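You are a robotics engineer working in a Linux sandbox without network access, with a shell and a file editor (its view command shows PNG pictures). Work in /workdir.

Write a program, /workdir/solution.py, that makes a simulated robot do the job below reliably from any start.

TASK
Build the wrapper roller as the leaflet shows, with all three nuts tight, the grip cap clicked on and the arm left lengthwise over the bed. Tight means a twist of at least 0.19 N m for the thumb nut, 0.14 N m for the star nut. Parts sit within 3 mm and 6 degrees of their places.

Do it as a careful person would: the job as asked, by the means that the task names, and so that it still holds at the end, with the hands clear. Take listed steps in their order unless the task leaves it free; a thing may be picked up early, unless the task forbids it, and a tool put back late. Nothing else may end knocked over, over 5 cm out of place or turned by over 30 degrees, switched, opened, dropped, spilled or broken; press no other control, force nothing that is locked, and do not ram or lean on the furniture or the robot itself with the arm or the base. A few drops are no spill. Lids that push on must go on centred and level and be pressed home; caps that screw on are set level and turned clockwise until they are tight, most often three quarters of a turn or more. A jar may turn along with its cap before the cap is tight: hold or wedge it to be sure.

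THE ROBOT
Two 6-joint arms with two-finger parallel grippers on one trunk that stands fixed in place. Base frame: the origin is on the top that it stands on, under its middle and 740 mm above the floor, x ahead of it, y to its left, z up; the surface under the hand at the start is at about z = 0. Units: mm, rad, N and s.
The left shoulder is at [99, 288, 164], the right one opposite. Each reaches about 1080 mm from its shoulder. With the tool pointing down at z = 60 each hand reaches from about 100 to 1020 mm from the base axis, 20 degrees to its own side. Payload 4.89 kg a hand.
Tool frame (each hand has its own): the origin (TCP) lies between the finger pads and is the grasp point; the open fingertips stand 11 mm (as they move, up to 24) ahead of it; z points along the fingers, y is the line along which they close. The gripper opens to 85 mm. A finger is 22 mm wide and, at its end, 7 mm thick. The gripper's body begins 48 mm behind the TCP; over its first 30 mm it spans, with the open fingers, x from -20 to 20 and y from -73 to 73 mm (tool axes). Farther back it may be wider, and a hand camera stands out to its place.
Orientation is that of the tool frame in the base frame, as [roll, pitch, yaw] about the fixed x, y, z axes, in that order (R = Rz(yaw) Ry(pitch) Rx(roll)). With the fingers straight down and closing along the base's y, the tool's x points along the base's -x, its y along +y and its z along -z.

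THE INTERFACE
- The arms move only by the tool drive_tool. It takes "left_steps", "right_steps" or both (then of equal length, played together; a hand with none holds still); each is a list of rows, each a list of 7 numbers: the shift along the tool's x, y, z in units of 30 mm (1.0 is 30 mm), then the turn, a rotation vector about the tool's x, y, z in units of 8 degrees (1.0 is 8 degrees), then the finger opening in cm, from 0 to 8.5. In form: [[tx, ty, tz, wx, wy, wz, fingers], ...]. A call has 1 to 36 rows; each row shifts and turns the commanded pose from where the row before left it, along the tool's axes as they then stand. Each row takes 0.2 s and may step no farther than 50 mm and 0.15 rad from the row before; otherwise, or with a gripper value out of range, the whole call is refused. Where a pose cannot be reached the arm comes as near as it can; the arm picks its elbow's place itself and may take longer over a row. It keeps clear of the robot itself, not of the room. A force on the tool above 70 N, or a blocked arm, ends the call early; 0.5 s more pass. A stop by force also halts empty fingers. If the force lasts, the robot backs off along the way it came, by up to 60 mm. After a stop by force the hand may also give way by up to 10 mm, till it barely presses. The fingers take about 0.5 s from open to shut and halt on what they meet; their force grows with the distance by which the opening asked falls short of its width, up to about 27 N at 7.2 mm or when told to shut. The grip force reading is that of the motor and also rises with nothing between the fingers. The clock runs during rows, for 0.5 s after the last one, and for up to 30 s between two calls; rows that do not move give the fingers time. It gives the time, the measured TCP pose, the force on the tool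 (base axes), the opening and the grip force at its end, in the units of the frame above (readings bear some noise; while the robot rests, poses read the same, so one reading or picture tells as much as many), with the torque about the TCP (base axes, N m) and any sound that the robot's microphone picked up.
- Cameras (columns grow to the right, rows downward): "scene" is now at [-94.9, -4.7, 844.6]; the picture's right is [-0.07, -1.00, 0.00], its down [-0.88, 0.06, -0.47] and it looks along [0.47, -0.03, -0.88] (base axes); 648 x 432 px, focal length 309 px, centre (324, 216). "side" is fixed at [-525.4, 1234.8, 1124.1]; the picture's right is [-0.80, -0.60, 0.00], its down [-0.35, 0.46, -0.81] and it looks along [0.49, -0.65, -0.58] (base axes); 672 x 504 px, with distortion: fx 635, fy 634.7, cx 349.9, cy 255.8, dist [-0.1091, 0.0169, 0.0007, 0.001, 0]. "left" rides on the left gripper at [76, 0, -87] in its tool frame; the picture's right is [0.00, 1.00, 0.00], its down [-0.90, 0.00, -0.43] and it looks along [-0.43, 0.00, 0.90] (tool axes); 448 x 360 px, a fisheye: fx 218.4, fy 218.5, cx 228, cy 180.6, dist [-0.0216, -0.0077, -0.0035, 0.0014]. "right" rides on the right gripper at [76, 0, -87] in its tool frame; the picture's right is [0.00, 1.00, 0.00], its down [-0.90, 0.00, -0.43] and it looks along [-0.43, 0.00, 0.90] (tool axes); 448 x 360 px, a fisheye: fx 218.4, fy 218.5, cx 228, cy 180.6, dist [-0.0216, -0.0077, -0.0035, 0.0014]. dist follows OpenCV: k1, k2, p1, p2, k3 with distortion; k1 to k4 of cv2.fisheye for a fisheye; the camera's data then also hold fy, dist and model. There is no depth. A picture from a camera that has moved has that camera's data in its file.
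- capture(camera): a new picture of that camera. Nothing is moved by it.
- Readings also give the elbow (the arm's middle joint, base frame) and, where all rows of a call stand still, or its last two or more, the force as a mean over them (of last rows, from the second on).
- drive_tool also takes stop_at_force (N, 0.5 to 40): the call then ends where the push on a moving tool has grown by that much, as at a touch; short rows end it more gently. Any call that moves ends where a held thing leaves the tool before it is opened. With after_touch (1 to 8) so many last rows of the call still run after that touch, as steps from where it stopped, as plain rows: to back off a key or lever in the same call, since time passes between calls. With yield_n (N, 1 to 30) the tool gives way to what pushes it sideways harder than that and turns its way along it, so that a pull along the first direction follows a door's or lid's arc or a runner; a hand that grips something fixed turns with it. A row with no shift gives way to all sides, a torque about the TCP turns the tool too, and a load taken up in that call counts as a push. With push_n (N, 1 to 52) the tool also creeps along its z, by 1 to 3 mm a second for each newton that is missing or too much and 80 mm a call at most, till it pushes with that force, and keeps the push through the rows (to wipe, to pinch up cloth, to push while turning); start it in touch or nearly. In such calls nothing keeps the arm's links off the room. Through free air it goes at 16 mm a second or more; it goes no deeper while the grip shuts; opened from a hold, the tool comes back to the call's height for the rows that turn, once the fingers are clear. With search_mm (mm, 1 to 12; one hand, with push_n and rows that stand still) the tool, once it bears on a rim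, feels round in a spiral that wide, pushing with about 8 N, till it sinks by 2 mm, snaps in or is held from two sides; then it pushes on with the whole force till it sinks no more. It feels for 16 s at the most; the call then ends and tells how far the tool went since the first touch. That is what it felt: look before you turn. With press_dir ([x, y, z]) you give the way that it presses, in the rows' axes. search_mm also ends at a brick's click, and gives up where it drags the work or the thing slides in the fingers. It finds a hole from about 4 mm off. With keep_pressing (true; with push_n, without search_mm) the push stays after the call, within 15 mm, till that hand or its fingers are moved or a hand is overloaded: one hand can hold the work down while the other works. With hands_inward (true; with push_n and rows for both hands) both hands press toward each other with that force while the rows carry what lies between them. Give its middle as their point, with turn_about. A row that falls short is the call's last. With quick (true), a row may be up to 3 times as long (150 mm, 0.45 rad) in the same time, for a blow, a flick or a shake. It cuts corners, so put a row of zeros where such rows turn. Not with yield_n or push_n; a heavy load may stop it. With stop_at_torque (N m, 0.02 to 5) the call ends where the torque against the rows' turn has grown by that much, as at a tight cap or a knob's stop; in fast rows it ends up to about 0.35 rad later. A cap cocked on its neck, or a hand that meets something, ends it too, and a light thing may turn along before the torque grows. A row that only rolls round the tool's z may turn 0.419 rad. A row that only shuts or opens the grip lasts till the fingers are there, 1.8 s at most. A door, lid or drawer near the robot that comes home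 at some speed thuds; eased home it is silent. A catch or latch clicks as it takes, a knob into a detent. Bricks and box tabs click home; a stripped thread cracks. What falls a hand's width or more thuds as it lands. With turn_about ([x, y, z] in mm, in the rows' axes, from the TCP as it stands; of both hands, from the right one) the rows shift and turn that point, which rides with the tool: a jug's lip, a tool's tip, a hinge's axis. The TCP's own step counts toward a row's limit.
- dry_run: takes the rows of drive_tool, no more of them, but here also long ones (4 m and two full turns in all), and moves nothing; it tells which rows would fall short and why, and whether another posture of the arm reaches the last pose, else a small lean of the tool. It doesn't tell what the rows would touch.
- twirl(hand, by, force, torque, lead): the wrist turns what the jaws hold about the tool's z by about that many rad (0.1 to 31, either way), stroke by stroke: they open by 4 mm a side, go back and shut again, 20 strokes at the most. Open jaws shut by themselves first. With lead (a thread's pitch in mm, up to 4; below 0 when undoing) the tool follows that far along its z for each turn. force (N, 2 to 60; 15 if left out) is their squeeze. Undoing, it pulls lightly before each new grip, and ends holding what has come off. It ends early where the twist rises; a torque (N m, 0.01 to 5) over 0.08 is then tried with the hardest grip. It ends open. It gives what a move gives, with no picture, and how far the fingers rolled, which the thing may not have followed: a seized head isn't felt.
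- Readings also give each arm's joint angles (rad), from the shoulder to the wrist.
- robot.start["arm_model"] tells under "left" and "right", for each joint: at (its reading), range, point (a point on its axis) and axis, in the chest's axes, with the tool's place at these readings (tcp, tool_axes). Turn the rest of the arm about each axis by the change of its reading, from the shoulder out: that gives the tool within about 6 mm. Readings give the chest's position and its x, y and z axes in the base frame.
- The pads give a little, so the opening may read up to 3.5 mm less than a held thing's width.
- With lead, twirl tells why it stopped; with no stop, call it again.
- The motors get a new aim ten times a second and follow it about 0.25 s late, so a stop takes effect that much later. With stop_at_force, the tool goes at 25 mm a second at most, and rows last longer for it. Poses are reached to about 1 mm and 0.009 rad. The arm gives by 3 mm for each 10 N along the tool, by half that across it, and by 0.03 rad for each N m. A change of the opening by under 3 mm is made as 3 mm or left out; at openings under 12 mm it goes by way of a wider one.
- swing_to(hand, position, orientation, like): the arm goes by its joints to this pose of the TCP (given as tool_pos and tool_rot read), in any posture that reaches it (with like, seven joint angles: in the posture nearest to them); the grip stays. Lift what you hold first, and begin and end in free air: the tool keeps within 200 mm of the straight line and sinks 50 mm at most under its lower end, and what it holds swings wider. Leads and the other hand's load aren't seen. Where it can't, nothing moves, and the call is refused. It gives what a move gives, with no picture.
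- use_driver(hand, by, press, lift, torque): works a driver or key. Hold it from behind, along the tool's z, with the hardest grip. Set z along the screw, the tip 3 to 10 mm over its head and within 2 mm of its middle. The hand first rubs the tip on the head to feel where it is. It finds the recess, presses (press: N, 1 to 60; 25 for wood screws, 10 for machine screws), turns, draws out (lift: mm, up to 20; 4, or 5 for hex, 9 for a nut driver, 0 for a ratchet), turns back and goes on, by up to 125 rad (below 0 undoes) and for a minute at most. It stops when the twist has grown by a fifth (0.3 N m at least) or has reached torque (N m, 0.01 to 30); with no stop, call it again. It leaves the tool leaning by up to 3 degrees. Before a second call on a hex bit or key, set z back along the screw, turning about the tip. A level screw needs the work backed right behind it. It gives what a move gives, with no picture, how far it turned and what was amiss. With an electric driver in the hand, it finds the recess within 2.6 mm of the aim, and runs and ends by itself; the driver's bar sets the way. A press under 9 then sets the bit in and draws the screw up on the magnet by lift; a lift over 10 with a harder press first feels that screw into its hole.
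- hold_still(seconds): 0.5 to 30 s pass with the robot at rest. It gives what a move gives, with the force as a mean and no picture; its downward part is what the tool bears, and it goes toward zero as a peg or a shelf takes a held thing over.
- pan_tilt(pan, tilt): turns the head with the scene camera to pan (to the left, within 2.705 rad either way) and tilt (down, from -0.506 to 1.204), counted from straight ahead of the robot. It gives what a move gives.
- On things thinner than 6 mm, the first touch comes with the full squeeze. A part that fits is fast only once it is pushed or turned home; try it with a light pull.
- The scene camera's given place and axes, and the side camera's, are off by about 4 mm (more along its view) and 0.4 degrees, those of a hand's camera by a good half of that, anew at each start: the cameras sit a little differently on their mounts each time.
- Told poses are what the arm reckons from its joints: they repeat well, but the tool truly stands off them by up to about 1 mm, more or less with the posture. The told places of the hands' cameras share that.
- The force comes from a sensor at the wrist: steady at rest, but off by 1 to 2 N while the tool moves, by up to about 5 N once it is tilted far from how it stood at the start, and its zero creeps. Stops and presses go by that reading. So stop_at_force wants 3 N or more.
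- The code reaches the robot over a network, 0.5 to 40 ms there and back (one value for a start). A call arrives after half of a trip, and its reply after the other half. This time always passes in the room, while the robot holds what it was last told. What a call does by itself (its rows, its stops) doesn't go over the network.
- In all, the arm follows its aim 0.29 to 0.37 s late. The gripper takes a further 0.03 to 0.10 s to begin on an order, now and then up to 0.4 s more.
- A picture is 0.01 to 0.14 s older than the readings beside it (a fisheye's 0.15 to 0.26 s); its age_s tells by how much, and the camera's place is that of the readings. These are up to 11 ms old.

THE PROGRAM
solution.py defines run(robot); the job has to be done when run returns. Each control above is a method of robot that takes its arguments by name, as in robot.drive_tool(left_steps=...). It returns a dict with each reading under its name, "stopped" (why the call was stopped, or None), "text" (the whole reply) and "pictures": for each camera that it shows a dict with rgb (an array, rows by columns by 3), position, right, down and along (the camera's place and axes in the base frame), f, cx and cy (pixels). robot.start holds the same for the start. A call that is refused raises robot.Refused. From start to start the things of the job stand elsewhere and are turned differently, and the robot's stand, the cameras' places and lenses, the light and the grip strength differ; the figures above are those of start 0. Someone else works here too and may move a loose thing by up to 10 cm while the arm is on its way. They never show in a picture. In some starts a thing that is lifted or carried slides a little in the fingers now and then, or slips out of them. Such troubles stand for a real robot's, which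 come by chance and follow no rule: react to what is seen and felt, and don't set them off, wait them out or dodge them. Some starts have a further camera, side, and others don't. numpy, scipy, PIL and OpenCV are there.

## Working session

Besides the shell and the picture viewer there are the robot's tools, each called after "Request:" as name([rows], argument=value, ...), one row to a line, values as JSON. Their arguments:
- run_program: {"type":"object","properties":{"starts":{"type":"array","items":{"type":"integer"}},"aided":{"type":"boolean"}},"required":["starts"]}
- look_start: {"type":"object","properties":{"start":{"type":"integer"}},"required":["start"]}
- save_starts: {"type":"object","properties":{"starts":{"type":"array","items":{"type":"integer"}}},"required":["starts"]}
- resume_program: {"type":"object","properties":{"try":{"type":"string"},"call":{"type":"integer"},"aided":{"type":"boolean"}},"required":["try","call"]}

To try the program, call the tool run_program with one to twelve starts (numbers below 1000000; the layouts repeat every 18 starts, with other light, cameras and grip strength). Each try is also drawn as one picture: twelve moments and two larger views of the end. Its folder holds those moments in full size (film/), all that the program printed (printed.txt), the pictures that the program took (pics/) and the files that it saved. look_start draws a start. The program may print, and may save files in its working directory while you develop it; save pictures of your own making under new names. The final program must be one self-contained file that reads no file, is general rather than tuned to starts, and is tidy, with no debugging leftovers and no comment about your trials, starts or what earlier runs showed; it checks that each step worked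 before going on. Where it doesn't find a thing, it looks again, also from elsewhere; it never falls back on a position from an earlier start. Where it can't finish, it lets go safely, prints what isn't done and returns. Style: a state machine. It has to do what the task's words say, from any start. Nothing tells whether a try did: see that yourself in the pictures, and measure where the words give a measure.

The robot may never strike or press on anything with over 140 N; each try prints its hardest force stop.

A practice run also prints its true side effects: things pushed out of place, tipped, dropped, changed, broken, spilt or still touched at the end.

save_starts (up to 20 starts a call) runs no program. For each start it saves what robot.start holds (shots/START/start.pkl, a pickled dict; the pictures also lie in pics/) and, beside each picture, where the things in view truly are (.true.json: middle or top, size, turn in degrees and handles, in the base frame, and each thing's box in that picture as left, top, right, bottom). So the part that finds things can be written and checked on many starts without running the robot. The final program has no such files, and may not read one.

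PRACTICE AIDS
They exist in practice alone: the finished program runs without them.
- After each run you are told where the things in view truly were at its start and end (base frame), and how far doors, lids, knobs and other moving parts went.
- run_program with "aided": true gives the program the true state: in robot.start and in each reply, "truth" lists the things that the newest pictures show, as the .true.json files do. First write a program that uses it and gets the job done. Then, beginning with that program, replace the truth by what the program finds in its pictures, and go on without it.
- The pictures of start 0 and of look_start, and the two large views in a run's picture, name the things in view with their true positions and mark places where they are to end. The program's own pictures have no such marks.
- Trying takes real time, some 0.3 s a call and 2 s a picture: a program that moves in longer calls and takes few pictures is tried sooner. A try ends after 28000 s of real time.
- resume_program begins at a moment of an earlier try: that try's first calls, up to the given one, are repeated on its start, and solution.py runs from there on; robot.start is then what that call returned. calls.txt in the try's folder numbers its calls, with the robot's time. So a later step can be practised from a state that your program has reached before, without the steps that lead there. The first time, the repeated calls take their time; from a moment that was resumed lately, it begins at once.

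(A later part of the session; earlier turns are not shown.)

```bash
cd /workdir && cat src/c_vision.py
```

```text
# ---------------------------------------------------------------------------------------------
# Pictures
# ---------------------------------------------------------------------------------------------

MOUNT = np.array([[0, -0.9026, -0.4305, 76], [1, 0, 0, 0], [0, -0.4305, 0.9026, -87], [0, 0, 0, 1]])
FULL_OPENING = 85.0
GLARE = 0.4                        # pixels by which a burnt-out patch grows over its true edge


def fingertip(opening):
    """How far the fingertips stand ahead of the TCP."""
    return float(np.interp(opening, [0, 14, 24, 32, 40, 50, 60, 70, 85],
                           [24.4, 24.3, 23.9, 23.4, 22.4, 20.9, 18.7, 16.1, 11.0]))


def gripper_outline(opening):
    """What the gripper may hide from its own camera, in the tool frame."""
    tip, gap = fingertip(opening), opening / 2
    solids = [Box((-38, 38), (-38, 38), (-140, -60)), Box((-20, 20), (-45, 45), (-70, -48))]
    for side in (-1, 1):
        solids += [Box((-12.5, 12.5), (side * (gap - 1), side * (gap + 10)), (tip - 40, tip + 1.5)),
                   Box((-21, 21), (side * (gap - 1), side * (gap + 33)), (-70, tip - 34))]
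    return Shape(*solids)


class View:
    """A picture of a hand's fisheye camera. `error` is how the camera sits off MOUNT."""

    def __init__(self, picture, tool, opening, error):
        self.picture, self.tool = picture, tool
        self.rgb = picture["rgb"].astype(np.float32)
        self.gripper = gripper_outline(opening).at(tool)
        self.hidden = Shape()
        self.focal = np.array([picture["f"], picture["fy"]])
        self.centre = np.array([picture["cx"], picture["cy"]])
        self.correct(error)

    def correct(self, error):
        self.pose = self.tool @ MOUNT @ error
        self.eye = self.pose[:3, 3]
        self.cache = {}

    def behind(self, shape):
        """The same view, in which a shape hides what lies behind it."""
        view = copy.copy(self)
        view.hidden = self.hidden + shape
        return view

    def project(self, points):
        local = (points - self.eye) @ self.pose[:3, :3]
        off = np.hypot(local[..., 0], local[..., 1]) + 1e-9
        angle = np.arctan2(off, local[..., 2])
        angle = angle * np.polyval(np.r_[self.picture["dist"][::-1], 1], angle * angle)
        return self.centre + self.focal * local[..., :2] * (angle / off)[..., None]

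    def slopes(self, points):
        """How pixels move as points move: n x 2 x 3."""
        here = self.project(points)
        return np.stack([(self.project(points + 0.1 * way) - here) / 0.1 for way in np.eye(3)], -1)

    def shows(self, points):
        pixels = self.project(points)
        inside = np.linalg.norm(pixels - self.centre, axis=1) < 212
        inside &= (pixels[:, 1] > 4) & (pixels[:, 1] < 330)
        return inside & ~(self.gripper + self.hidden).hides(points, self.eye)

    def sample(self, pixels, image=None, blend=cv2.INTER_LINEAR):
        pixels = pixels.astype(np.float32)
        return cv2.remap(self.rgb if image is None else image, pixels[..., 0], pixels[..., 1], blend)

    def edge_field(self):
        if "edges" not in self.cache:
            self.cache["edges"] = cv2.GaussianBlur(edge_field(self.rgb), (0, 0), 0.7)
        return self.cache["edges"]

    def busy(self, ignored):
        """Two layers: how thickly edges lie around each pixel, and whether the pixel counts at all."""
        edges = cv2.GaussianBlur(np.linalg.norm(self.edge_field(), axis=2), (0, 0), 2.5)
        counts = np.zeros(edges.shape, np.float32)
        cv2.circle(counts, self.centre.astype(int), 212, 1, -1)
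        for frame, solids in (self.gripper + ignored).groups:
            for solid in solids:
                corners = self.project(Shape(solid).at(frame).points(20))
                cv2.fillConvexPoly(counts, cv2.convexHull(corners.astype(np.int32)), 0)
        counts = cv2.erode(counts, np.ones((7, 7)))
        return np.dstack([np.clip((edges - 0.05) / 0.15, 0, 1) * counts, counts])

    def over_table(self, points):
        """The log of the colours at some points over the table's colour."""
        return np.log(self.sample(self.project(points)[None])[0] + 10) - table_plan(self)[3]

    def plan(self, grid):
        """The picture laid on a level grid, and at which of its points a low thing would show."""
        shown = self.shows(grid[::3, ::3].reshape(-1, 3) + (0, 0, 7)).reshape(grid[::3, ::3].shape[:2])
        shown = cv2.erode(shown.astype(np.uint8), np.ones((3, 3), np.uint8))
        shown = cv2.resize(shown, grid.shape[1::-1], interpolation=cv2.INTER_NEAREST)
        return self.sample(self.project(grid)), shown > 0


def edge_field(rgb):
    """Edge normals as doubled angles; the length tends to 1 on a clear edge."""
    smooth = cv2.GaussianBlur(rgb, (0, 0), 0.7)
    gx = cv2.Sobel(smooth, cv2.CV_32F, 1, 0, scale=1 / 8)
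    gy = cv2.Sobel(smooth, cv2.CV_32F, 0, 1, scale=1 / 8)
    xx, xy, yy = (gx * gx).sum(2), (gx * gy).sum(2), (gy * gy).sum(2)
    return np.dstack([xx - yy, 2 * xy]) / (xx + yy + 60)[..., None]


def level_grid(xs, ys, z):
    return np.stack(np.meshgrid(xs, ys, [z], indexing="ij"), -1)[:, :, 0].astype(float)


# ---------------------------------------------------------------------------------------------
# Laying a shape on pictures
# ---------------------------------------------------------------------------------------------

REACHES = (3, 2, 1.5, 1.2)         # pixels within which an edge is looked for, round by round


@dataclass
class Fit:
    pose: np.ndarray
    quality: float                 # the share of the outline that lies on an edge of the pictures
    seen: float = 0.0              # the share of the outline that the best picture shows
    length: float = 0.0            # how much outline the pictures show in all
    weakest: float = 0.0           # the quality of those edges that face the way in which it is worst


def outline(view, shape, pose, region=None, density=1.0):
    """The edges of a shape that a view shows: points, directions, edge numbers, share shown."""
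    placed = shape.at(pose)
    middle = pose[:3, 3] if region is None else region[0]
    step = 1.8 * np.linalg.norm(view.eye - middle) / view.focal[0] / density
    points, ways, numbers = placed.edges(view.eye, step)
    keep = np.ones(len(points), bool)
    if region is not None:
        keep = np.linalg.norm(points[:, :2] - middle[:2], axis=1) < region[1]
    keep[keep] = ~placed.hides(points[keep], view.eye)
    facing = max(1, keep.sum())
    keep[keep] = view.shows(points[keep])
    return points[keep], ways[keep], numbers[keep], keep.sum() / facing


def across(slopes, ways):
    """Normals of edges in the picture, and how far each edge is from being seen end on."""
    along = np.einsum("nij,nj->ni", slopes, ways)
    length = np.linalg.norm(along, axis=1) + 1e-9
    broad = np.clip(2.5 * length / np.linalg.norm(slopes, axis=(1, 2)), 0, 1)
    return np.c_[along[:, 1], -along[:, 0]] / length[:, None], broad


def nearest_edges(view, pixels, normals, numbers, reach):
    """For each point, how far along its normal the picture's edge lies, and its contrast."""
    offsets = np.arange(-reach - 1, reach + 1.01, 0.25)
    strips = view.sample(pixels[:, None] + offsets[:, None] * normals[:, None], blend=cv2.INTER_CUBIC)
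    slope = 4 * gaussian_filter1d(strips, 2.0, axis=1, order=1)
    joined = (numbers[1:] == numbers[:-1])[:, None, None]
    slope = (2 * slope + np.r_[np.where(joined, slope[1:], slope[:-1]), slope[-1:]]
             + np.r_[slope[:1], np.where(joined, slope[:-1], slope[1:])]) / 4
    size = np.linalg.norm(slope, axis=2)
    peaks = np.zeros(size.shape, bool)
    peaks[:, 4:-4] = (size[:, 4:-4] >= size[:, 3:-5]) & (size[:, 4:-4] > size[:, 5:-3])
    best = np.clip((size * peaks * np.exp(-0.5 * (offsets / reach) ** 2)).argmax(1), 1, len(offsets) - 2)
    rows = np.arange(len(best))
    before, top, after = (size[rows, best + k] for k in (-1, 0, 1))
    between = np.clip(0.5 * (before - after) / (before - 2 * top + after - 1e-6), -1, 1)
    burnt = [np.clip((strips[rows, np.clip(best + k, 0, len(offsets) - 1)] - 240) / 12, 0, 1).mean(1) for k in (-7, 7)]
    return offsets[best] + 0.25 * between + GLARE * (burnt[1] - burnt[0]), top * peaks[rows, best]


def rough_fit(views, shape, guess, span, yaws=(0.0,), region=None, about=None):
    """The best of a grid of level shifts within `span` and of turns about the vertical."""
    about = guess[:3, 3] if about is None else about
    pixel = min(np.linalg.norm(view.eye - (region or [about])[0]) / view.focal[0] for view in views)
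    steps = np.linspace(-span, span, 2 * min(int(span / pixel) + 1, 16) + 1)
    moves = np.stack(np.meshgrid(steps, steps), -1).reshape(-1, 2)
    best = (-np.inf, guess)
    for yaw in yaws:
        pose = shift(*about) @ turn(z=yaw) @ shift(*-about) @ guess
        total, count = np.zeros(len(moves)), 8.0
        for view in views:
            points, ways, _, _ = outline(view, shape, pose, region, density=0.6)
            if len(points) < 5:
                continue
            slopes = view.slopes(points)
            normals, broad = across(slopes, ways)
            doubled = np.c_[normals[:, 0] ** 2 - normals[:, 1] ** 2, 2 * normals[:, 0] * normals[:, 1]]
            pixels = view.project(points) + np.einsum("nij,mj->mni", slopes[:, :, :2], moves)
            total += np.einsum("mnk,nk->m", view.sample(pixels, view.edge_field()), doubled * broad[:, None])
            count += broad.sum()
        if total.max() / count > best[0]:
            best = (total.max() / count, shift(*moves[total.argmax()]) @ pose)
    return best[1], best[0]


def twist_columns(gradient, points, frame):
    """How residuals change as the points shift along and turn about the axes of a frame."""
    local = gradient @ frame[:3, :3]
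    return np.c_[local, np.cross(apply(inverse(frame), points), local)]


def twist(six):
    return shift(*six[:3]) @ turn(*six[3:])


def fine_fit(views, shape, guess, doubt, frame=None, region=None, mount=None, reaches=REACHES):
    """Refines a pose by least squares. `doubt` bounds the three shifts and three turns, along the
    axes of `frame`. With `mount`, the error of the views' camera, that is refined and given too."""
    frame = guess if frame is None else frame
    doubt = np.r_[doubt, [3, 3, 3, 0.01, 0.01, 0.01] if mount is not None else []]
    prior = 1 / np.maximum(doubt, 1e-6) ** 2
    moved, pose = np.zeros(len(doubt)), guess
    for reach in reaches:
        rows, misses, weights, contrasts, seen = [], [], [], [], 0.0
        for view in views:
            points, ways, numbers, share = outline(view, shape, pose, region)
            if len(points) < 5:
                continue
            seen = max(seen, share)
            slopes = view.slopes(points)
            normals, broad = across(slopes, ways)
            miss, contrast = nearest_edges(view, view.project(points), normals, numbers, reach)
            gradient = np.einsum("ni,nij->nj", normals, slopes)
            columns = [twist_columns(gradient, points, frame @ shift(*moved[:3]))]
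            if mount is not None:
                columns.append(-twist_columns(gradient, points, view.pose))
            rows.append(np.hstack(columns))
            misses.append(miss)
            contrasts.append(contrast)
            weights.append(broad)
        if not rows:
            return Fit(guess, 0.0) if mount is None else (Fit(guess, 0.0), mount)
        rows, misses, contrasts, broad = map(np.concatenate, (rows, misses, contrasts, weights))
        change = np.zeros(len(doubt))
        for _ in range(10):
            rest = misses - rows @ change
            weight = broad * np.clip((contrasts - 4) / 16, 0, 1) / (1 + (rest / (0.1 + 0.2 * reach)) ** 2)
            change = np.linalg.solve(rows.T @ (rows * weight[:, None]) + np.diag(prior),
                                     rows.T @ (weight * misses) - prior * moved)
        moved += change
        pose = frame @ twist(moved[:6]) @ inverse(frame) @ guess
        if mount is not None:
            for view in views:
                view.correct(mount @ twist(moved[6:]))
    on_edge = np.clip((contrasts - 3) / 6, 0, 1) * np.exp(-0.5 * (rest / 0.6) ** 2)
    facing = rows[:, :2] / (np.linalg.norm(rows[:, :2], axis=1, keepdims=True) + 1e-9)
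    shares = (facing @ [np.cos(np.arange(12) * 15 * DEG), np.sin(np.arange(12) * 15 * DEG)]) ** 2 * broad[:, None]
    fit = Fit(pose, float((on_edge * broad).sum() / (broad.sum() + 4)), float(seen), broad.sum(),
              (on_edge @ shares / (shares.sum(0) + 2)).min())
    return fit if mount is None else (fit, mount @ twist(moved[6:]))


# ---------------------------------------------------------------------------------------------
# Finding things
# ---------------------------------------------------------------------------------------------

PLAN_STEP = 1.5


def colour_masks(ratio):
    """Sorts pixels by their colour; `ratio` is the log of a pixel over the table's colour."""
    light = ratio.mean(-1)
    warm, gold = ratio[..., 0] - ratio[..., 1], ratio[..., 1] - ratio[..., 2]
    plain = np.hypot(warm, gold) < 0.16
    return {"red": (warm > 0.33) & (gold < 0.35 * warm),
            "brown": (warm > 0.15) & (gold > 0.08) & (gold > 0.3 * warm) & (gold < 1.7 * warm),
            "yellow": (gold > 0.1) & (warm > -0.1) & (gold > 1.3 * warm),
            "green": (warm < -0.2) & (gold > 0.05),
            "blue": (warm < -0.15) & (gold < -0.2),
            "dark": (light < -0.2) & plain,
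            "bright": (light > 0.17) & plain,
            "grey": np.hypot(warm, gold) < 0.22,
            "table": (light > -0.45) & (light < 0.3) & plain}


def table_plan(view):
    """The table as the view shows it: a grid of points, which of them show, and their colour
    over that of the bare table around them."""
    if "plan" not in view.cache:
        span = min(0.95 * view.eye[2] + 40, 400)
        ahead = view.eye[:2] + 0.5 * view.eye[2] * view.pose[:2, 2]
        steps = np.arange(-span, span, PLAN_STEP)
        grid = level_grid(ahead[0] + steps, ahead[1] + steps, 10.0)
        image, shown = view.plan(grid)
        logs = np.log(cv2.GaussianBlur(image, (0, 0), 0.7) + 10)
        table = table_colour(logs[shown][::7])
        ratio = logs - table
        bare = shown & (np.ptp(ratio, axis=2) < 0.08) & (abs(ratio.mean(2)) < 0.4)
        light = np.clip(np.where(bare, ratio.mean(2), 0) * 200 + 128, 0, 255).astype(np.uint8)
        around = cv2.resize(cv2.medianBlur(light[::3, ::3].copy(), 19), light.shape[::-1])
        view.cache["plan"] = grid, shown, ratio - ((around - 128.0) / 200)[..., None], table
    return view.cache["plan"]


def table_colour(logs):
    """The most common of the dull, rather dark colours."""
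    dull = logs[(np.ptp(logs, axis=1) < 0.3) & (logs.mean(1) < math.log(205))]
    if len(dull) < 20:
        return np.median(logs, 0)
    counts, bins = np.histogram(dull.mean(1), 40, (3, 5.6))
    light = bins[gaussian_filter1d(counts.astype(float), 1.5).argmax()]
    return np.median(dull[abs(dull.mean(1) - light) < 0.25], 0)


def blobs(view, colour):
    """Patches of a colour on the table: middle, heading, length and width of each."""
    if colour not in view.cache:
        grid, shown, ratio, _ = table_plan(view)
        masks, found = colour_masks(ratio), []
        darks = [masks["dark"] & (ratio.mean(-1) < level) for level in (-0.2, -0.33, -0.46)]
        greys = [*darks[:2], masks["bright"], masks["dark"] | masks["bright"]]
        for mask in {"dark": darks, "grey": greys}.get(colour, [masks[colour]]):
            mask = cv2.morphologyEx((mask & shown).astype(np.uint8), cv2.MORPH_CLOSE, np.ones((3, 3), np.uint8))
            for contour in cv2.findContours(mask, cv2.RETR_EXTERNAL, cv2.CHAIN_APPROX_SIMPLE)[0]:
                if cv2.contourArea(contour) * PLAN_STEP ** 2 < 90:
                    continue
                corners = grid[contour[:, 0, 1], contour[:, 0, 0], :2].astype(np.float32)
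                middle, (length, width), angle = cv2.minAreaRect(corners)
                if width > length:
                    length, width, angle = width, length, angle + 90
                if all(np.hypot(*(middle - other[0][:2])) + abs(length - other[2]) > 4 for other in found):
                    found.append((np.r_[middle, 10.0], angle * DEG, length, width))
        view.cache[colour] = found
    return view.cache[colour]


def guesses(view, kind, rest):
    """Poses, with turns to try, at which patches in a view could be a part that lies in `rest`."""
    hull = apply(rest, kind.hull)
    size, middle = np.ptp(hull, axis=0), apply(rest, kind.middle())
    longest, shortest = max(size[:2]), min(size[:2])
    level = min(middle[2], 40.0)
    for point, heading, length, width in blobs(view, kind.colour):
        slant = np.hypot(*(point - view.eye)[:2]) / view.eye[2]
        smear = size[2] * slant * 1.3 + 14
        if not (0.6 * longest < length < 1.25 * longest + smear and 0.3 * shortest < width < 1.25 * shortest + smear):
            continue
        point = view.eye + (point - view.eye) * (view.eye[2] - level) / (view.eye[2] - point[2])
        if kind.fold == 0 and abs(rest[2, 2]) > 0.9:
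            headings, yaws = [0.0], [0.0]
        elif longest > 50:
            heading -= 90 * DEG * (size[1] > size[0])
            headings = [heading] if kind.fold == 2 else [heading, heading + math.pi]
            yaws = np.arange(-3, 4) * 4 / longest
        else:
            fold = kind.fold if abs(rest[2, 2]) > 0.9 else 1
            headings, yaws = [0.0], np.arange(0, 360 / fold, 10) * DEG
        for yaw in headings:
            yield place(*point[:2], yaw=yaw) @ shift(-middle[0], -middle[1]) @ rest, yaws, 7 + longest / 10


def colour_match(view, kind, pose):
    """From 0.4 to 1, by how much of a part at this pose has its colour. Glare, and the grey sheen
    of a dark part, count half."""
    low, high = kind.hull.min(0), kind.hull.max(0)
    inner = low + (high - low) * np.random.default_rng(0).random((600, 3))
    inner = apply(pose, inner[kind.shape.distance(inner) < -1.2])
    inner = inner[view.shows(inner)]
    if not len(inner):
        return 0.4
    masks = colour_masks(view.over_table(inner))
    shiny = (view.sample(view.project(inner)[None])[0].min(1) > 220) | masks["grey"] & (kind.colour == "dark")
    return 0.4 + 0.6 * float(np.maximum(masks[kind.colour], 0.5 * shiny).mean())


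def bare_share(view, kind, pose):
    """How much of the ground right around a part at this pose looks like the bare table."""
    hull = apply(pose, kind.hull)
    out = (hull - hull.mean(0)) * [1, 1, 0]
    around = hull * [1, 1, 0] + 14 * out / (np.linalg.norm(out, axis=1, keepdims=True) + 1e-6)
    around = around[view.shows(around) & ~kind.shape.at(pose).hides(around, view.eye)]
    return float(colour_masks(view.over_table(around))["table"].mean()) if len(around) else 0.0


@dataclass(eq=False)
class Part:
    kind: Kind
    pose: np.ndarray
    score: float = 1.0             # how sure it is that this is such a part

    def middle(self):
        return apply(self.pose, self.kind.middle())

    def shape(self):
        return self.kind.shape.at(self.pose)

    def near(self, other):
        """Whether the two take up the same room."""
        return min(self.shape().distance(other.middle()[None])[0], other.shape().distance(self.middle()[None])[0],
                   np.linalg.norm(self.middle() - other.middle()) - 12) < 8


def refit(view, part, span, yaws=(0.0,)):
    """Fits a part that rests on its support within `span` of where it is thought to be."""
    pose, score = rough_fit([view], part.kind.shape, part.pose, span, yaws, about=part.middle())
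    if score < 0.2:
        return Fit(pose, 0.0)
    return fine_fit([view], part.kind.shape, pose, [3, 3, 0.02, 0, 0, 0.1], shift(*apply(pose, part.kind.middle())))


def sightings(view, kind, rests, wanted):
    """What one view shows that could be parts of a kind; there may be several for one thing."""
    found = []
    for rest in rests:
        for guess, yaws, span in guesses(view, kind, rest):
            fit = refit(view, Part(kind, guess), span, yaws) if wanted(Part(kind, guess)) else None
            if fit and fit.weakest > 0.22:
                alone = 0.65 + 0.35 * min(1.0, 1.5 * bare_share(view, kind, fit.pose))
                score = fit.weakest * colour_match(view, kind, fit.pose) * min(1.0, fit.seen / 0.7) * alone
                found.append(Part(kind, fit.pose, score))
    return [part for part in found if part.score > 0.22]


def distinct(parts):
    """The best of each group of parts that take up the same room, the best first."""
    kept = []
    for part in sorted(parts, key=lambda part: -part.score):
        if not any(part.near(other) for other in kept):
            kept.append(part)
    return kept


def find_parts(views, kind, rests, wanted):
    """What could be parts of a kind, the best first. It counts for a part if two views show it."""
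    seen = [part for view in views for part in distinct(sightings(view, kind, rests, wanted))]
    found = []
    for part in distinct(seen):
        scores = sorted(other.score for other in seen if np.linalg.norm(other.middle() - part.middle()) < 10)
        second = scores[-2] if len(scores) > 1 else 0.3
        found.append(Part(kind, part.pose, 0.7 * part.score + 0.3 * second))
    return sorted(found, key=lambda part: -part.score)


def pinpoint(views, parts):
    """Refines sightings of one part in all views at once, free to tilt. Returns the one that
    fits best, a long outline counting for more than a short one, or None."""
    best = (0.0, None)
    for part in parts:
        kind = part.kind
        flat, _ = rough_fit(views, kind.shape, part.pose, 4, about=part.middle())
        reaches = (6, 5, 4) + REACHES if np.ptp(kind.hull) > 100 else REACHES
        fit = fine_fit(views, kind.shape, flat, [3, 3, 2, 0.1, 0.1, 0.1], shift(*apply(flat, kind.middle())),
                       reaches=reaches)
        score = fit.weakest * max(colour_match(view, kind, fit.pose) for view in views)
        heights = apply(flat, kind.hull)[:, 2]
        rests_flat = heights.min() < BED_TOP + 2.5 and abs(apply(fit.pose, kind.hull)[:, 2] - heights).max() < 3.5
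        if score > 0.38 and score * fit.length ** 0.25 > best[0]:
            best = (score * fit.length ** 0.25, Part(kind, flat if rests_flat else fit.pose))
    return best[1]


def find_plate(views):
    """The middle and heading of the bed's plate: the rectangle that all views agree on."""
    step = 2.5
    grid = level_grid(np.arange(0, 800, step), np.arange(-700, 700, step), BED_TOP)
    total, count = np.zeros(grid.shape[:2] + (2,), np.float32), np.full(grid.shape[:2], 0.7, np.float32)
    for view in views:
        image, shown = view.plan(grid)
        shown &= np.linalg.norm(grid[..., :2] - view.eye[:2], axis=2) < 1.1 * view.eye[2]
        total += edge_field(image) * shown[..., None]
        count += shown
    edges = cv2.GaussianBlur(total / count[..., None], (0, 0), 1.0)
    rim = Box((-BED_LENGTH / 2, BED_LENGTH / 2), (-BED_WIDTH / 2, BED_WIDTH / 2), (0, 0))
    points, ways, _ = Shape(rim).edges(np.zeros(3), step)
    points, ways = points[ways[:, 2] == 0], ways[ways[:, 2] == 0]
    weights = np.where(ways[:, 0] == 0, 2.0, 1.0)
    half, best = int(BED_LENGTH / step * 0.56), (-np.inf, None)
    for yaw in np.arange(0, 180, 1.5) * DEG:
        cells = tuple((np.round(apply(turn(z=yaw), points)[:, :2] / step).astype(int) + half).T)
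        doubled = 2 * (np.arctan2(ways[:, 1], ways[:, 0]) + yaw)
        score = 0
        for layer, value in enumerate((np.cos(doubled), -np.sin(doubled))):
            kernel = np.zeros((2 * half + 1,) * 2, np.float32)
            np.add.at(kernel, cells, value * weights / weights.sum())
            score = score + cv2.filter2D(edges[..., layer], -1, kernel, borderType=cv2.BORDER_CONSTANT)
        if score.max() > best[0]:
            best = (score.max(), place(*grid[np.unravel_index(score.argmax(), score.shape)][:2], yaw=yaw))
    return best[1], best[0]


def find_bed(views, before):
    """The bed's pose. Unless it is known from before, the end that has the pivot stud is told by trying both."""
    plate, score = find_plate(views)
    ends = []
    for yaw in (0, math.pi):
        pose = plate @ turn(z=yaw) @ shift(PIVOT_INSET - BED_LENGTH / 2)
        pose = fine_fit(views, PLATE, pose, [4, 4, 0.1, 0, 0, 0.03], reaches=(4, 3, 2)).pose
        near = sorted(views, key=lambda view: apart(view.pose, pose))[:6]
        stud = np.mean(sorted(rough_fit([view], PIVOT, pose, 5)[1] for view in near)[-3:])
        ends.append((stud if before is None else pose[:3, 0] @ before[:3, 0], pose))
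    (other, _), (stud, pose) = sorted(ends, key=lambda end: end[0])
    if score < 0.35 or stud < other + 0.1:
        raise Setback("the bed was not found")
    return pose


def find_leaflet(views, bed):
    """Where the leaflet stands: the pose at which its sheet is busy with print, and its surroundings are not."""
    upright = LEAFLET.groups[0][0]
    sheet = apply(upright, [(0, y, z) for y in np.linspace(-203, 203, 11) for z in (6, 40, 80, 130)])
    around = apply(upright, [(0, y, z) for y in (-230, 230) for z in (10, 40, 70, 100)])
    around = np.vstack([around, [(-20, y, 0) for y in np.linspace(-190, 190, 9)]])
    signs = np.r_[np.full(len(sheet), 1 / len(sheet)), np.full(len(around), -0.5 / len(around))]
    places = level_grid(np.arange(300, 800, 10), np.arange(-500, 500, 10), 0).reshape(-1, 1, 3)
    layers = [view.busy(PLATE.at(bed)) for view in views]
    best = (0.4, None)
    for yaw in np.arange(-12, 13, 4) * DEG:
        points = places + apply(turn(z=yaw), np.vstack([sheet, around]))
        busy, counts = sum(view.sample(view.project(points), layer) for view, layer in zip(views, layers)).T
        scores = signs @ (busy / (counts + 0.3))
        if scores.max() > best[0]:
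            best = (scores.max(), place(*places[scores.argmax(), 0], yaw=yaw))
    if best[1] is None:
        raise Setback("the leaflet was not found")
    near = sorted(views, key=lambda view: apart(view.pose, best[1]))[:6]
    return rough_fit(near, LEAFLET, shift(15) @ best[1], 32, np.arange(-7, 8) * DEG)[0]


def find_mount(views, arm, fork):
    """How a camera sits off its told place, and the swing arm's pose, from views of a fork from all round."""
    for view in views:
        view.correct(np.eye(4))
    seen = [refit(view, arm, 12, np.arange(-3, 4) * DEG).pose for view in views]
    rows = np.vstack([np.c_[np.eye(2), -view.pose[:2, :3]] for view in views] + [np.eye(5)[2:] / 4])
    places = np.r_[np.concatenate([apply(pose, (fork, 0, 0))[:2] for pose in seen]), 0, 0, 0]
    solved = np.linalg.lstsq(rows, places, rcond=None)[0]
    mount = shift(*solved[2:])
    pose = place(*solved[:2], arm.pose[2, 3], yaw_of(sum(seen))) @ shift(-fork)
    for view in views:
        view.correct(mount)
    fit, mount = fine_fit(views, ARM.shape, pose, [3, 3, 1, 0.01, 0.01, 0.03], mount=mount,
                          region=(apply(pose, (fork, 0, 0)), 120.0), reaches=(4, 3, 2, 1.5, 1.2, 1.2))
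    each = [fine_fit([view], ARM.shape, fit.pose, [1, 1, 0.02, 0, 0, 0.01]).quality for view in views]
    if fit.quality < 0.45 or min(each) < 0.35:
        raise Setback("the swing arm did not show well enough to calibrate a camera")
    return mount, fit.pose
```

```bash
cd /workdir && cat sub.py && cat t6.py && cat t7.py && cat off.py && cat fits.py && cat pics.py && cat summ.py && cat dev/hooks.py
```

```text
def sub(f,*pairs):
    s=open(f).read()
    for a,b in zip(pairs[::2],pairs[1::2]):
        assert s.count(a)==1,(f,a,s.count(a)); s=s.replace(a,b)
    open(f,'w').write(s)
def between(f,a,b,new):
    s=open(f).read(); assert s.count(a)==1,(f,a,s.count(a)); i=s.index(a); j=s.index(b,i) if b else len(s)
    open(f,'w').write(s[:i]+new+s[j:])
from off import *
def test(job,out):
    arm,=job.bench.all_loose(ARM)
    def follow(self,legs,speed=1):
        poses=[leg(t) for leg in legs for t in np.linspace(0,1,25)]
        g=self.gaps(poses,self.opening,arm.shape()); m=[x.min() for x in g]; i=int(np.argmin(m)); nb=len(gripper_balls(85))
        out.append(f'{m[i]:.0f}/{m[-1]:.0f}'+(f'(leg{i//25} ball{g[i].argmin()}/{nb})' if m[i]<8 else ''))
        self.pose=legs[-1](1)
    Hand.follow=follow
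    stances = (-135, 0, 80), (-90, 20, 170), (-45, 0, 80), (45, 0, 80), (90, -15, 150), (135, 0, 80)
    for hand in job.hands[::-1]:
        spots={fork:apply(arm.pose,(fork,0,FORK_TOP)) for fork in FORKS}
        for fork in sorted(FORKS,key=lambda fork:abs(np.hypot(*(spots[fork]-hand.shoulder)[:2])-450)):
            out.append('\n   '+hand.side+' '+'io'[fork>100]); job.use(hand,spots[fork]); k=len(list(job.look_at(spots[fork],stances)))
            if k>=4: break
for r in sys.argv[1:]:
    run=glob.glob(f'runs/{r}*')[0][5:]; d=[d for d in snaps(run) if d['state']=='CALIBRATE'][0]
    job=job_at(run,d['n'],'CALIBRATE'); out=[]; test(job,out); print(run,job.bench.loose[0].pose[:3,3],*out)
from dryplan import *
job=setup(15); b=job.bench; advance_=job.todo
job.find(); advance(job); job.find(); part=job.part; step=job.step; L,R=job.hands
print(part.pose[:3,3],apply(part.pose,(POST,0,0)),R.shoulder)
for name,grasp in [('0',HOLDS['swing arm'].tool(0)),('-15',HOLDS['swing arm'].tool(-15*DEG)),('15',HOLDS['swing arm'].tool(15*DEG))]+[(f'f{a}',Hold(13.6,2.5,(0,),(167,BAR_Y),math.pi).tool(a*DEG)) for a in (0,15,25,35,50)]:
    poses=[backed(part.pose@grasp,x) for x in (2.5,30,60)]; goal=b.seat(step)@grasp; gp=[raised(goal,.5),raised(goal,22),hover_pose(goal,43)]
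    print(name,'L things',[round(g.min()) for g in L.gaps(poses+gp,29,b.room(part,Shape()))],'cramp',round(max(map(L.cramp,poses+gp)),2),'self',[round(g.min()) for g in [part.shape().distance(moved_balls(p,gripper_balls(29)[gripper_balls(29)[:,2]<-30])[:,:3])-gripper_balls(29)[gripper_balls(29)[:,2]<-30][:,3] for p in poses]],
       'idle',{h:round(min(g.min() for g in L.gaps(poses,29,R.body(R.rest(h*DEG))))) for h in (-30,-10,10,30,45,80,110,140,160)})
# a job restored from a snapshot, with a robot that only pretends
from dryplan import *
def job_at(run,call,state=None):
    d=[d for d in snaps(run) if d['n']==call and (state is None or d['state']==state)][-1]
    job=Assembly(Fake(int(run.split('start')[1])%18)); b=job.bench; steps=list(job.todo); P=lambda t:Part(KINDS[t[0]],t[1],t[2])
    b.bed,b.arm,b.leaflet=d['bed'],d['arm'],d['leaflet']; b.loose=[P(t) for t in d['loose']]
    b.stands={k:Shape(KINDS[k].stand).at(v) for k,v in d.get('stands',{}).items()}
    b.fitted=[steps[i] for i in d['fitted']]; job.todo=[steps[i] for i in d['todo']]; vars(job).update(d['job']); job.surveyed=True
    for h,(m,o) in zip(job.hands,d['hands']): h.mount,h.opening=m,o; h.pose=h.rest(45*DEG)
    job.held=d['held']; job.grasp,job.goal=d['plan']['grasp'],d['plan']['goal']
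    job.part=None if d['part'] is None else b.loose[d['part']] if isinstance(d['part'],int) else P(d['part'])
    return job
import sys,glob,cv2,numpy as np
run=glob.glob(f'runs/{sys.argv[1]}*')[0]; ims=[cv2.imread(f'{run}/fit{int(n):03d}.jpg') for n in sys.argv[2:]]
n=min(4,len(ims)) if len(ims)!=6 else 3
while len(ims)%n: ims.append(ims[0]*0)
im=np.vstack([np.hstack(ims[i:i+n]) for i in range(0,len(ims),n)])
cv2.imwrite('v/a.png',cv2.resize(im,None,fx=.8,fy=.8,interpolation=cv2.INTER_AREA) if n==4 else im)
# pics.py RUN call call ... [full] : crops of the pictures taken at these calls
import sys,glob,cv2,numpy as np
run=glob.glob(f'runs/{sys.argv[1]}*')[0]
fs=sorted((f for f in glob.glob(run+'/pics/*.png') if 'left' in f or 'right' in f),key=lambda f:int(f.split('/')[-1].split('_')[0]))
caps=[int(l.split()[0]) for l in open(run+'/calls.txt') if l.split()[-1]=='capture']
m=dict(zip(caps[::-1],fs[::-1]))
ims=[cv2.imread(m[min(m,key=lambda c:abs(c-int(i)))]) for i in sys.argv[2:] if i!='full']
ims=[i if 'full' in sys.argv else cv2.resize(i[125:255,163:293],None,fx=2.4,fy=2.4,interpolation=cv2.INTER_CUBIC) for i in ims]
n=min(3 if 'full' in sys.argv else 4,len(ims))
while len(ims)%n: ims.append(ims[0]*0)
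cv2.imwrite('v/a.png',np.vstack([np.hstack(ims[i:i+n]) for i in range(0,len(ims),n)]))
import sys,glob,re
for run in sorted(d for a in sys.argv[1:] for d in glob.glob(f'runs/{a}*')):
    try: L=open(run+'/trace.txt').read().split('\n')
    except Exception: print(run,'no trace'); continue
    print('##',run[5:],open(run+'/printed.txt').read().strip()[-400:])
    step='';taps={};low=[]
    for l in L:
        if '=====' in l: step=l.split('=====')[1].split()[0]
        if '!!' in l or 'heard' in l or 'left the tool' in l or 'LIMIT' in l or 'Not done' in l or 'SLID' in l or 'pinpoint' in l: print('   s'+step,re.sub(r'\s+',' ',re.sub(r' F \[.*?\] M \[.*?\]','',l))[:150])
        if 'TOUCH' in l: taps[step]=taps.get(step,0)+1
        m=re.search(r'fit (\d+) (\w+) q=([\d.]+)',l)
        if m and float(m[3])<0.45: low.append(f's{step}:{m[2][:6]}#{m[1]}={m[3]}')
    print('   taps',{k:v for k,v in taps.items() if v>3},'low',' '.join(low)[:400])


# ======================= development hooks =======================
import base64, pickle, sys, time, traceback, zlib
np.set_printoptions(suppress=True, precision=2, linewidth=200)
class Dv: t0=time.time(); n=0; t=0; log=open('trace.txt','w'); state=''; job=None; fits=[]; nfit=0; step=0
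_print=print
def T(*a): _print(f'{Dv.n:3d} {Dv.t:5.0f}',*a,file=Dv.log,flush=True)
def print(*a): T('     >',*a)
def six(p): return np.r_[p[:3,3],rotation_of(p)/DEG]
def short(s):
    if not s: return ''
    for a,b in (('the force on the tool changed by as much as was asked','TOUCH'),("; the commanded pose now lies on the row's line, as far along as the tool got",''),('the force on the tool passed its limit at','LIMIT'),(' (the readings are from after the stop)',''),('; the commanded pose is now the measured one',' [cmd=meas]'),(' (left hand)',''),(' (right hand)',''),('stopped in ','')): s=s.replace(a,b)
    return s
class Spy:
    def __init__(s,r): s.r=r; s.start=r.start; s.Refused=r.Refused
    def __getattr__(s,name):
        def f(**k):
            Dv.n+=1
            try: rep=getattr(s.r,name)(**k)
            except s.r.Refused as e:
                T('  REFUSED',name,str(e)[:200]); raise
            Dv.t=rep.get('time_s',Dv.t); Dv.truth=rep.get('truth') or getattr(Dv,'truth',None)
            if name=='dry_run':
                if 'every row' not in rep['text']: T('  dry',rep['text'][:160].replace('\n',' | '))
            elif name!='capture':
                side=k.get('hand') or ('left' if 'left_steps' in k else 'right' if 'right_steps' in k else Dv.job.hand.side)
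                opt={a.replace('stop_at_',''):b for a,b in k.items() if not a.endswith('_steps') and a not in('press_dir','hand')}
                extra={a:b for a,b in rep.items() if not a.startswith(('left','right','chest','head','stopped in','stops so')) and a not in('text','pictures','time_s','stopped','truth')}
                if opt or rep['stopped'] or extra or Dv.state in('PICK','FASTEN','VERIFY','INSERT','PRESS','STRAIGHTEN','SET_DOWN','RECOVER'):
                    T('  ',side[0],name[:5],len(k.get(side+'_steps',[])),opt or '',rep[side+'_tool_pos'],'F',rep.get(side+'_mean force',rep[side+'_ft_force']),'M',rep[side+'_torque'],'w',rep[side+'_gripper_width'],short(rep['stopped']),extra or '')
            return rep
        return f
_ff=fine_fit
def overlay(view,shape,pose,region,size=200):
    pts=outline(view,shape,pose,region,density=0.8)[0]
    if len(pts)<3: pts=shape.at(pose).points()
    px=view.project(pts); c=(px.min(0)+px.max(0))/2; h=min(max(np.ptp(px,axis=0).max()/2*1.25,40),220); k=size/h
    M=np.array([[k,0,size-k*c[0]],[0,k,size-k*c[1]]])
    im=cv2.warpAffine(view.picture['rgb'][:,:,::-1],M,(2*size,2*size),flags=cv2.INTER_CUBIC)
    for p in px@M[:,:2].T+M[:,2]: cv2.circle(im,(int(p[0]*8),int(p[1]*8)),4,(0,255,0),-1,cv2.LINE_AA,3)
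    return im
def fine_fit(views,shape,guess,doubt,frame=None,region=None,mount=None,**k):
    out=_ff(views,shape,guess,doubt,frame,region,mount,**k)
    who=sys._getframe(1).f_code.co_name
    if who=='refit': who=sys._getframe(2).f_code.co_name
    if (who not in('sightings','find_mount','find_bed','<listcomp>','pinpoint') or mount is not None) and views and not (who=='check_hold' and doubt[0]<1):
        fit=out[0] if mount is not None else out; fr=guess if frame is None else frame
        Dv.nfit+=1
        T('   fit',Dv.nfit,who,f'q={fit.quality:.2f} w={fit.weakest:.2f} seen={fit.seen:.2f} d=',six(inverse(fr)@fit.pose@inverse(guess)@fr),'at',fit.pose[:3,3],f'{yaw_of(fit.pose)/DEG:.1f}', *(['mount',six(out[1])] if mount is not None else []))
        im=overlay(views[0],shape,fit.pose,region); cv2.putText(im,f'{Dv.nfit} {who} {fit.quality:.2f}',(4,16),0,0.55,(0,255,255),1)
        cv2.imwrite(f'fit{Dv.nfit:03d}.jpg',im,[cv2.IMWRITE_JPEG_QUALITY,88])
    return out
_pp=pinpoint
def pinpoint(views,parts):
    p=_pp(views,parts); T('   pinpoint',len(views),len(parts),None if p is None else (p.kind.name,p.middle(),p.pose[2,:3]))
    if p is not None:
        Dv.nfit+=1; T('   fit',Dv.nfit,'pin'); cv2.imwrite(f'fit{Dv.nfit:03d}.jpg',np.hstack([overlay(v,p.kind.shape,p.pose,None) for v in views]))
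    return p
_ch=Assembly.check_hold
def check_hold(job,view,**k):
    before=job.held; _ch(job,view,**k); d=(job.hand.pose@job.held-job.hand.pose@before)[:3,3]
    if np.linalg.norm(d)>1.2: T('   SLID',d)
Assembly.check_hold=check_hold
def snap(job,state):
    b=job.bench; steps=job.all_steps
    P=lambda p:(p.kind.name,p.pose,p.score)
    d=dict(state=state,n=Dv.n,bed=b.bed,arm=b.arm,leaflet=b.leaflet,loose=[P(p) for p in b.loose],fitted=[steps.index(s) for s in b.fitted],todo=[steps.index(s) for s in job.todo if s in steps],
        hands=[(h.mount,h.opening) for h in job.hands],busy=None if job.hand is None else job.hands.index(job.hand),held=job.held,
        part=None if job.part is None else (b.loose.index(job.part) if job.part in b.loose else P(job.part)),
        plan=dict(grasp=job.grasp,goal=job.goal),job={k:getattr(job,k) for k in('lost_at','calibrated','setbacks','width','gap')},aside=[(s.kind.name,s.seat) for s in job.todo if s.aside],
        stands={k:v.groups[0][0] for k,v in b.stands.items()})
    with open('snaps.pkl','ab') as f: pickle.dump(d,f)
def restore(job,d):
    b=job.bench; steps=job.all_steps; P=lambda t:Part(KINDS[t[0]],t[1],t[2])
    b.bed,b.arm,b.leaflet=d['bed'],d['arm'],d['leaflet']; b.loose=[P(t) for t in d['loose']]
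    b.stands={k:Shape(KINDS[k].stand).at(v) for k,v in d.get('stands',{}).items()}
    if d['part'] is not None and not isinstance(d['part'],int): job.width=HOLDS[d['part'][0]].width
    b.fitted=[steps[i] for i in d['fitted']]; job.todo=[steps[i] for i in d['todo']]
    for h,(m,o) in zip(job.hands,d['hands']): h.mount,h.opening=m,o
    job.hand=job.hands[d['busy'] or 0]; job.held=d['held']
    job.part=None if d['part'] is None else b.loose[d['part']] if isinstance(d['part'],int) else P(d['part'])
    if d['plan']: job.grasp,job.goal=d['plan']['grasp'],d['plan']['goal']
    vars(job).update(d.get('job',dict(calibrated=True))); job.surveyed=b.bed is not None
    job.todo=[Step(k,KINDS[k],False,s,0.0,aside=True) for k,s in d.get('aside',[])]+job.todo
    if job.hand: b.idle=job.other(job.hand).body(job.other(job.hand).pose)
    Dv.n=d['n']; return State[d['state']]
def spied(name):
    inner=getattr(Assembly,name.lower())
    def f(job):
        Dv.state=name; snap(job,name); t0=time.process_time()
        if name=='FIND' and job.todo and not job.step.aside:
            if STOP_AT is not None and job.all_steps.index(job.step)>=STOP_AT: return State.STOP
            T('=====',job.all_steps.index(job.step),job.step.name)
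        elif name!='PLAN': T(name,f'wall {time.time()-Dv.t0:.0f} cpu {time.process_time():.0f}')
        try: nxt=inner(job)
        except Exception as e:
            T('  !!',type(e).__name__,e)
            if not isinstance(e,Setback): traceback.print_exc(limit=-4,file=sys.stdout)
            raise
        if name=='PLAN' and nxt is State.PICK:
            p=job; h=p.hand
            T('PLAN',h.side,'part',job.part.pose[:3,3],'grasp',six(p.grasp@DOWN),'pick',np.array(h.posture(job.part.pose@p.grasp))*[57.3,1,57.3,57.3,57.3],'goal',six(p.goal),f'cpu {time.process_time()-t0:.1f}')
        if name in('CALIBRATE','SEARCH'): T('loose',[(p.kind.name[:5],*p.middle()[:2].round().astype(int).tolist(),round(p.score,2)) for p in job.bench.loose])
        return nxt
    setattr(Assembly,name.lower(),f)
SNAP=None; STOP_AT=None
def experiment(job,state): job.run(state)
#EXTRA
def run(robot):
    for s in State:
        if s is not State.STOP: spied(s.name)
    job=Dv.job=Assembly(Spy(robot)); job.all_steps=list(job.todo)
    state=restore(job,pickle.loads(zlib.decompress(base64.b64decode(SNAP)))) if SNAP else State.SURVEY
    try: experiment(job,state)
    except Exception: traceback.print_exc(limit=-4,file=sys.stdout)
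    _print('calls',Dv.n,'time',Dv.t,'todo',len(job.todo))
```

```bash
cd /workdir && ls runs | tail -15 && grep -n "drum" runs/039_start53/trace.txt | head -40; ls runs/039_start53 | head -20
```

```text
035_start32
036_start32
037_start43
037_start44
037_start50
037_start52
038_start50
039_start45
039_start46
039_start48
039_start49
039_start51
039_start53
039_start60
039_start68
50:366   522 loose [('swing', 249, 79, np.float64(0.65)), ('colla', 176, 235, np.float64(0.83)), ('colla', 499, 381, np.float64(0.81)), ('colla', 137, 299, np.float64(0.78)), ('star ', 490, -456, np.float64(0.79)), ('beari', 511, 279, np.float64(0.73)), ('beari', 340, 408, np.float64(0.63)), ('wiper', 101, -261, np.float64(0.81)), ('drum', 545, -304, np.float64(0.67)), ('cover', 523, 331, np.float64(0.83)), ('cover', 342, 485, np.float64(0.74)), ('thumb', 409, -199, np.float64(0.78)), ('thumb', 266, -164, np.float64(0.77)), ('grip', 236, 508, np.float64(0.79)), ('cap', 414, 324, np.float64(0.84))]
259:534   877 loose [('colla', 137, 299, np.float64(0.78)), ('wiper', 101, -261, np.float64(0.81)), ('drum', 545, -304, np.float64(0.67)), ('cover', 523, 331, np.float64(0.83)), ('cover', 342, 485, np.float64(0.74)), ('thumb', 409, -199, np.float64(0.78)), ('thumb', 266, -164, np.float64(0.77)), ('grip', 236, 508, np.float64(0.79)), ('cap', 414, 324, np.float64(0.84)), ('beari', 291, 376, 1.0)]
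363:624  1025 ===== 7 drum
444:675  1118   !! Setback the drum stuck 11 mm above its seat
445:675  1118      > INSERT: the drum stuck 11 mm above its seat
454:683  1137 ===== 7 drum
535:732  1219   !! Setback the drum stuck 10 mm above its seat
536:732  1219      > INSERT: the drum stuck 10 mm above its seat
545:740  1238 ===== 7 drum
626:789  1319   !! Setback the drum stuck 9 mm above its seat
627:789  1319      > INSERT: the drum stuck 9 mm above its seat
636:797  1338 ===== 7 drum
717:846  1419   !! Setback the drum stuck 13 mm above its seat
718:846  1419      > INSERT: the drum stuck 13 mm above its seat
727:854  1438 ===== 7 drum
808:903  1519   !! Setback the drum stuck 10 mm above its seat
809:903  1519      > INSERT: the drum stuck 10 mm above its seat
818:911  1538 ===== 7 drum
899:962  1628   !! Setback the drum stuck 13 mm above its seat
900:962  1628      > INSERT: the drum stuck 13 mm above its seat
909:970  1647 ===== 7 drum
990:1019  1728   !! Setback the drum stuck 10 mm above its seat
991:1019  1728      > INSERT: the drum stuck 10 mm above its seat
1000:1027  1747 ===== 7 drum
1081:1080  1839   !! Setback the drum stuck 9 mm above its seat
1082:1080  1839      > INSERT: the drum stuck 9 mm above its seat
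1091:1088  1858 ===== 7 drum
1172:1137  1939   !! Setback the drum stuck 10 mm above its seat
1173:1137  1939      > INSERT: the drum stuck 10 mm above its seat
1176:1137  1939      > Not done: drum, inner cover, outer cover, inner thumb nut, outer thumb nut, handle collar, grip, grip cap, swing arm along the bed
calls.txt
film
film.png
fit001.jpg
fit002.jpg
fit003.jpg
fit004.jpg
fit005.jpg
fit006.jpg
fit007.jpg
fit008.jpg
fit009.jpg
fit010.jpg
fit011.jpg
fit012.jpg
fit013.jpg
fit014.jpg
fit015.jpg
fit016.jpg
fit017.jpg
```

```bash
cd /workdir && sed -n 363,412p runs/039_start53/trace.txt | cut -c1-210; ls runs/039_start53 | grep -v fit; grep -n "===== 7" runs/039_start46/trace.txt | head -2
```

```text
624  1025 ===== 7 drum
628  1031 PLAN right part [ 545.44 -303.95   27.3 ] grasp [ 0.    0.   16.57  0.    0.    0.  ] pick [ -2.14 480.87   0.    -0.    71.51] goal [  0.     0.     8.5    0.   -78.91 161.78] cpu 0.7
628  1031 PICK wall 1726 cpu 72
630  1039    r drive 30  [545.1, -302.7, 102.7] F [-0.08, 0.13, 0.11] M [0.02, 0.01, -0.01] w 53.5  
631  1039    fit 72 pick q=0.55 w=0.52 seen=1.00 d= [ 0.44  0.38 -0.   -0.    0.   -0.83] at [ 545.88 -302.7    27.3 ] 68.5
632  1040    r drive 5  [545.7, -302.8, 76.8] F [0.0, 0.35, 0.19] M [-0.04, 0.01, 0.01] w 53.5  
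633  1043    r drive 10 {'force': 8} [546.3, -302.7, 44.0] F [-0.15, 0.3, 0.32] M [-0.03, -0.05, 0.0] w 53.5  
634  1045    r drive 3  [546.6, -302.8, 44.2] F [-0.56, 0.29, 2.37] M [-0.06, -0.06, 0.0] w 39.3  
635  1045    fit 73 check_hold q=0.54 w=0.51 seen=0.66 d= [-0.17 -0.07 -0.    0.   -0.   -1.  ] at [ 546.67 -302.82   27.3 ] 69.5
636  1047    r drive 7  [545.4, -302.9, 76.0] F [0.14, 0.55, -4.15] M [-0.07, 0.02, -0.03] w 38.9  
636  1047 CARRY wall 1746 cpu 72
638  1055 INSERT wall 1762 cpu 73
639  1055    fit 74 check_hold q=0.52 w=0.48 seen=0.65 d= [ 0.97 -0.04 -0.    0.    0.    0.31] at [376.13  46.32  79.77] 85.2
639  1055    fit 75 locate q=0.72 w=0.67 seen=0.20 d= [ 0.1  -0.69  0.   -0.   -0.    0.23] at [423.31 189.38  17.78] -94.6
639  1055    fit 76 locate q=0.66 w=0.64 seen=0.19 d= [-0.01  0.07  0.    0.   -0.    0.05] at [423.26 189.39  17.78] -94.6
640  1058    r drive 9  [399.0, 46.7, 67.2] F [-5.62, -0.65, -2.51] M [0.14, -0.34, 0.15] w 38.9  
641  1060    r drive 14 {'force': 5} [397.8, 46.9, 61.7] F [-5.5, -0.6, -1.2] M [0.0, -0.43, 0.22] w 38.9 row 7: TOUCH 
642  1060    fit 77 check_hold q=0.58 w=0.49 seen=0.65 d= [-0.29 -0.01 -0.   -0.   -0.   -0.09] at [411.09  45.05  51.44] 85.5
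642  1060      > tap [0. 0.] [-0.6  0.1] 13.1
643  1062    r drive 14 {'force': 5} [397.3, 46.8, 61.1] F [-5.9, -0.5, -2.5] M [0.09, -0.42, 0.14] w 38.9 row 8: TOUCH 
643  1062      > tap [-0.8  0.3] [-0.3  0. ] 12.5
644  1064    r drive 13 {'force': 5} [398.8, 46.5, 61.0] F [-5.6, -0.3, -0.5] M [-0.05, -0.32, 0.13] w 38.9 row 7: TOUCH 
644  1064      > tap [ 0.7 -0.3] [-0.2  0.3] 12.4
645  1066    r drive 13 {'force': 5} [397.9, 46.1, 61.0] F [-5.1, -1.0, -1.1] M [0.02, -0.39, 0.23] w 38.9 row 7: TOUCH 
645  1066      > tap [-0.1 -0.6] [-0.4  0.2] 12.4
646  1068    r drive 13 {'force': 5} [398.8, 47.3, 60.8] F [-5.8, -0.7, -1.2] M [-0.03, -0.42, 0.14] w 38.9 row 7: TOUCH 
646  1068      > tap [0.9 0.4] [-0.5  0.4] 12.2
647  1070    r drive 13 {'force': 5} [398.8, 45.9, 60.8] F [-5.9, -0.6, -0.5] M [-0.03, -0.39, 0.15] w 38.9 row 7: TOUCH 
647  1070      > tap [ 0.7 -1. ] [-0.3  0.4] 12.2
648  1072    r drive 13 {'force': 5} [399.2, 46.1, 61.0] F [-5.8, -1.0, -0.4] M [-0.06, -0.41, 0.19] w 38.9 row 7: TOUCH 
649  1072    fit 78 check_hold q=0.59 w=0.59 seen=0.65 d= [-0.06 -0.04 -0.    0.   -0.   -0.01] at [412.53  44.21  50.8 ] 85.2
649  1072      > tap [ 1.4 -0.4] [-0.6  0. ] 12.4
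650  1074    r drive 13 {'force': 5} [398.4, 47.8, 61.1] F [-5.6, -0.7, -0.1] M [-0.05, -0.36, 0.22] w 38.9 row 7: TOUCH 
650  1074      > tap [0.3 1. ] [-0.2  0.4] 12.5
651  1076    r drive 14 {'force': 5} [398.2, 45.4, 60.2] F [-5.8, -0.5, -0.7] M [-0.05, -0.42, 0.18] w 38.9 row 8: TOUCH 
651  1076      > tap [-0.2 -1.3] [0.  0.3] 11.6
652  1078    r drive 13 {'force': 5} [397.4, 46.1, 60.3] F [-4.9, -0.6, -0.2] M [-0.07, -0.39, 0.24] w 38.9 row 7: TOUCH 
652  1078      > tap [-0.8 -0.7] [-0.1  0.3] 11.7
653  1080    r drive 13 {'force': 5} [397.8, 46.0, 60.4] F [-5.1, -0.4, -0.9] M [-0.06, -0.38, 0.18] w 38.9 row 7: TOUCH 
653  1080      > tap [-0.1 -0.3] [-0.4 -0.2] 11.8
654  1082    r drive 13 {'force': 5} [397.7, 45.9, 60.3] F [-5.7, -0.5, -0.9] M [-0.04, -0.43, 0.18] w 38.9 row 7: TOUCH 
654  1082      > tap [-0.5 -1.1] [-0.1  0.5] 11.7
655  1084    r drive 13 {'force': 5} [397.9, 45.9, 60.5] F [-5.4, -0.9, -1.0] M [0.04, -0.31, 0.23] w 38.9 row 7: TOUCH 
656  1084    fit 79 check_hold q=0.54 w=0.50 seen=0.65 d= [-0.14 -0.05 -0.    0.    0.   -0.05] at [411.26  44.22  50.31] 85.5
656  1084      > tap [ 0.2 -1.1] [-0.6  0.5] 11.9
657  1086    r drive 13 {'force': 5} [398.2, 45.0, 60.4] F [-5.8, -0.6, -0.9] M [0.03, -0.32, 0.24] w 38.9 row 7: TOUCH 
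657  1086      > tap [ 0.3 -1.8] [-0.4  0.5] 11.8
658  1088    r drive 13 {'force': 5} [398.7, 45.3, 60.6] F [-5.8, -0.6, -1.9] M [0.07, -0.39, 0.17] w 38.9 row 7: TOUCH 
658  1088      > tap [ 1.3 -1.3] [-0.9  0.3] 12.0
659  1090    r drive 13 {'force': 5} [398.8, 45.4, 60.2] F [-6.9, -0.8, -2.1] M [0.11, -0.41, 0.22] w 38.9 row 7: TOUCH 
calls.txt
film
film.png
pics
printed.txt
snaps.pkl
solution.py
trace.txt
328:483   766 ===== 7 drum
368:514   822 ===== 7 drum
```

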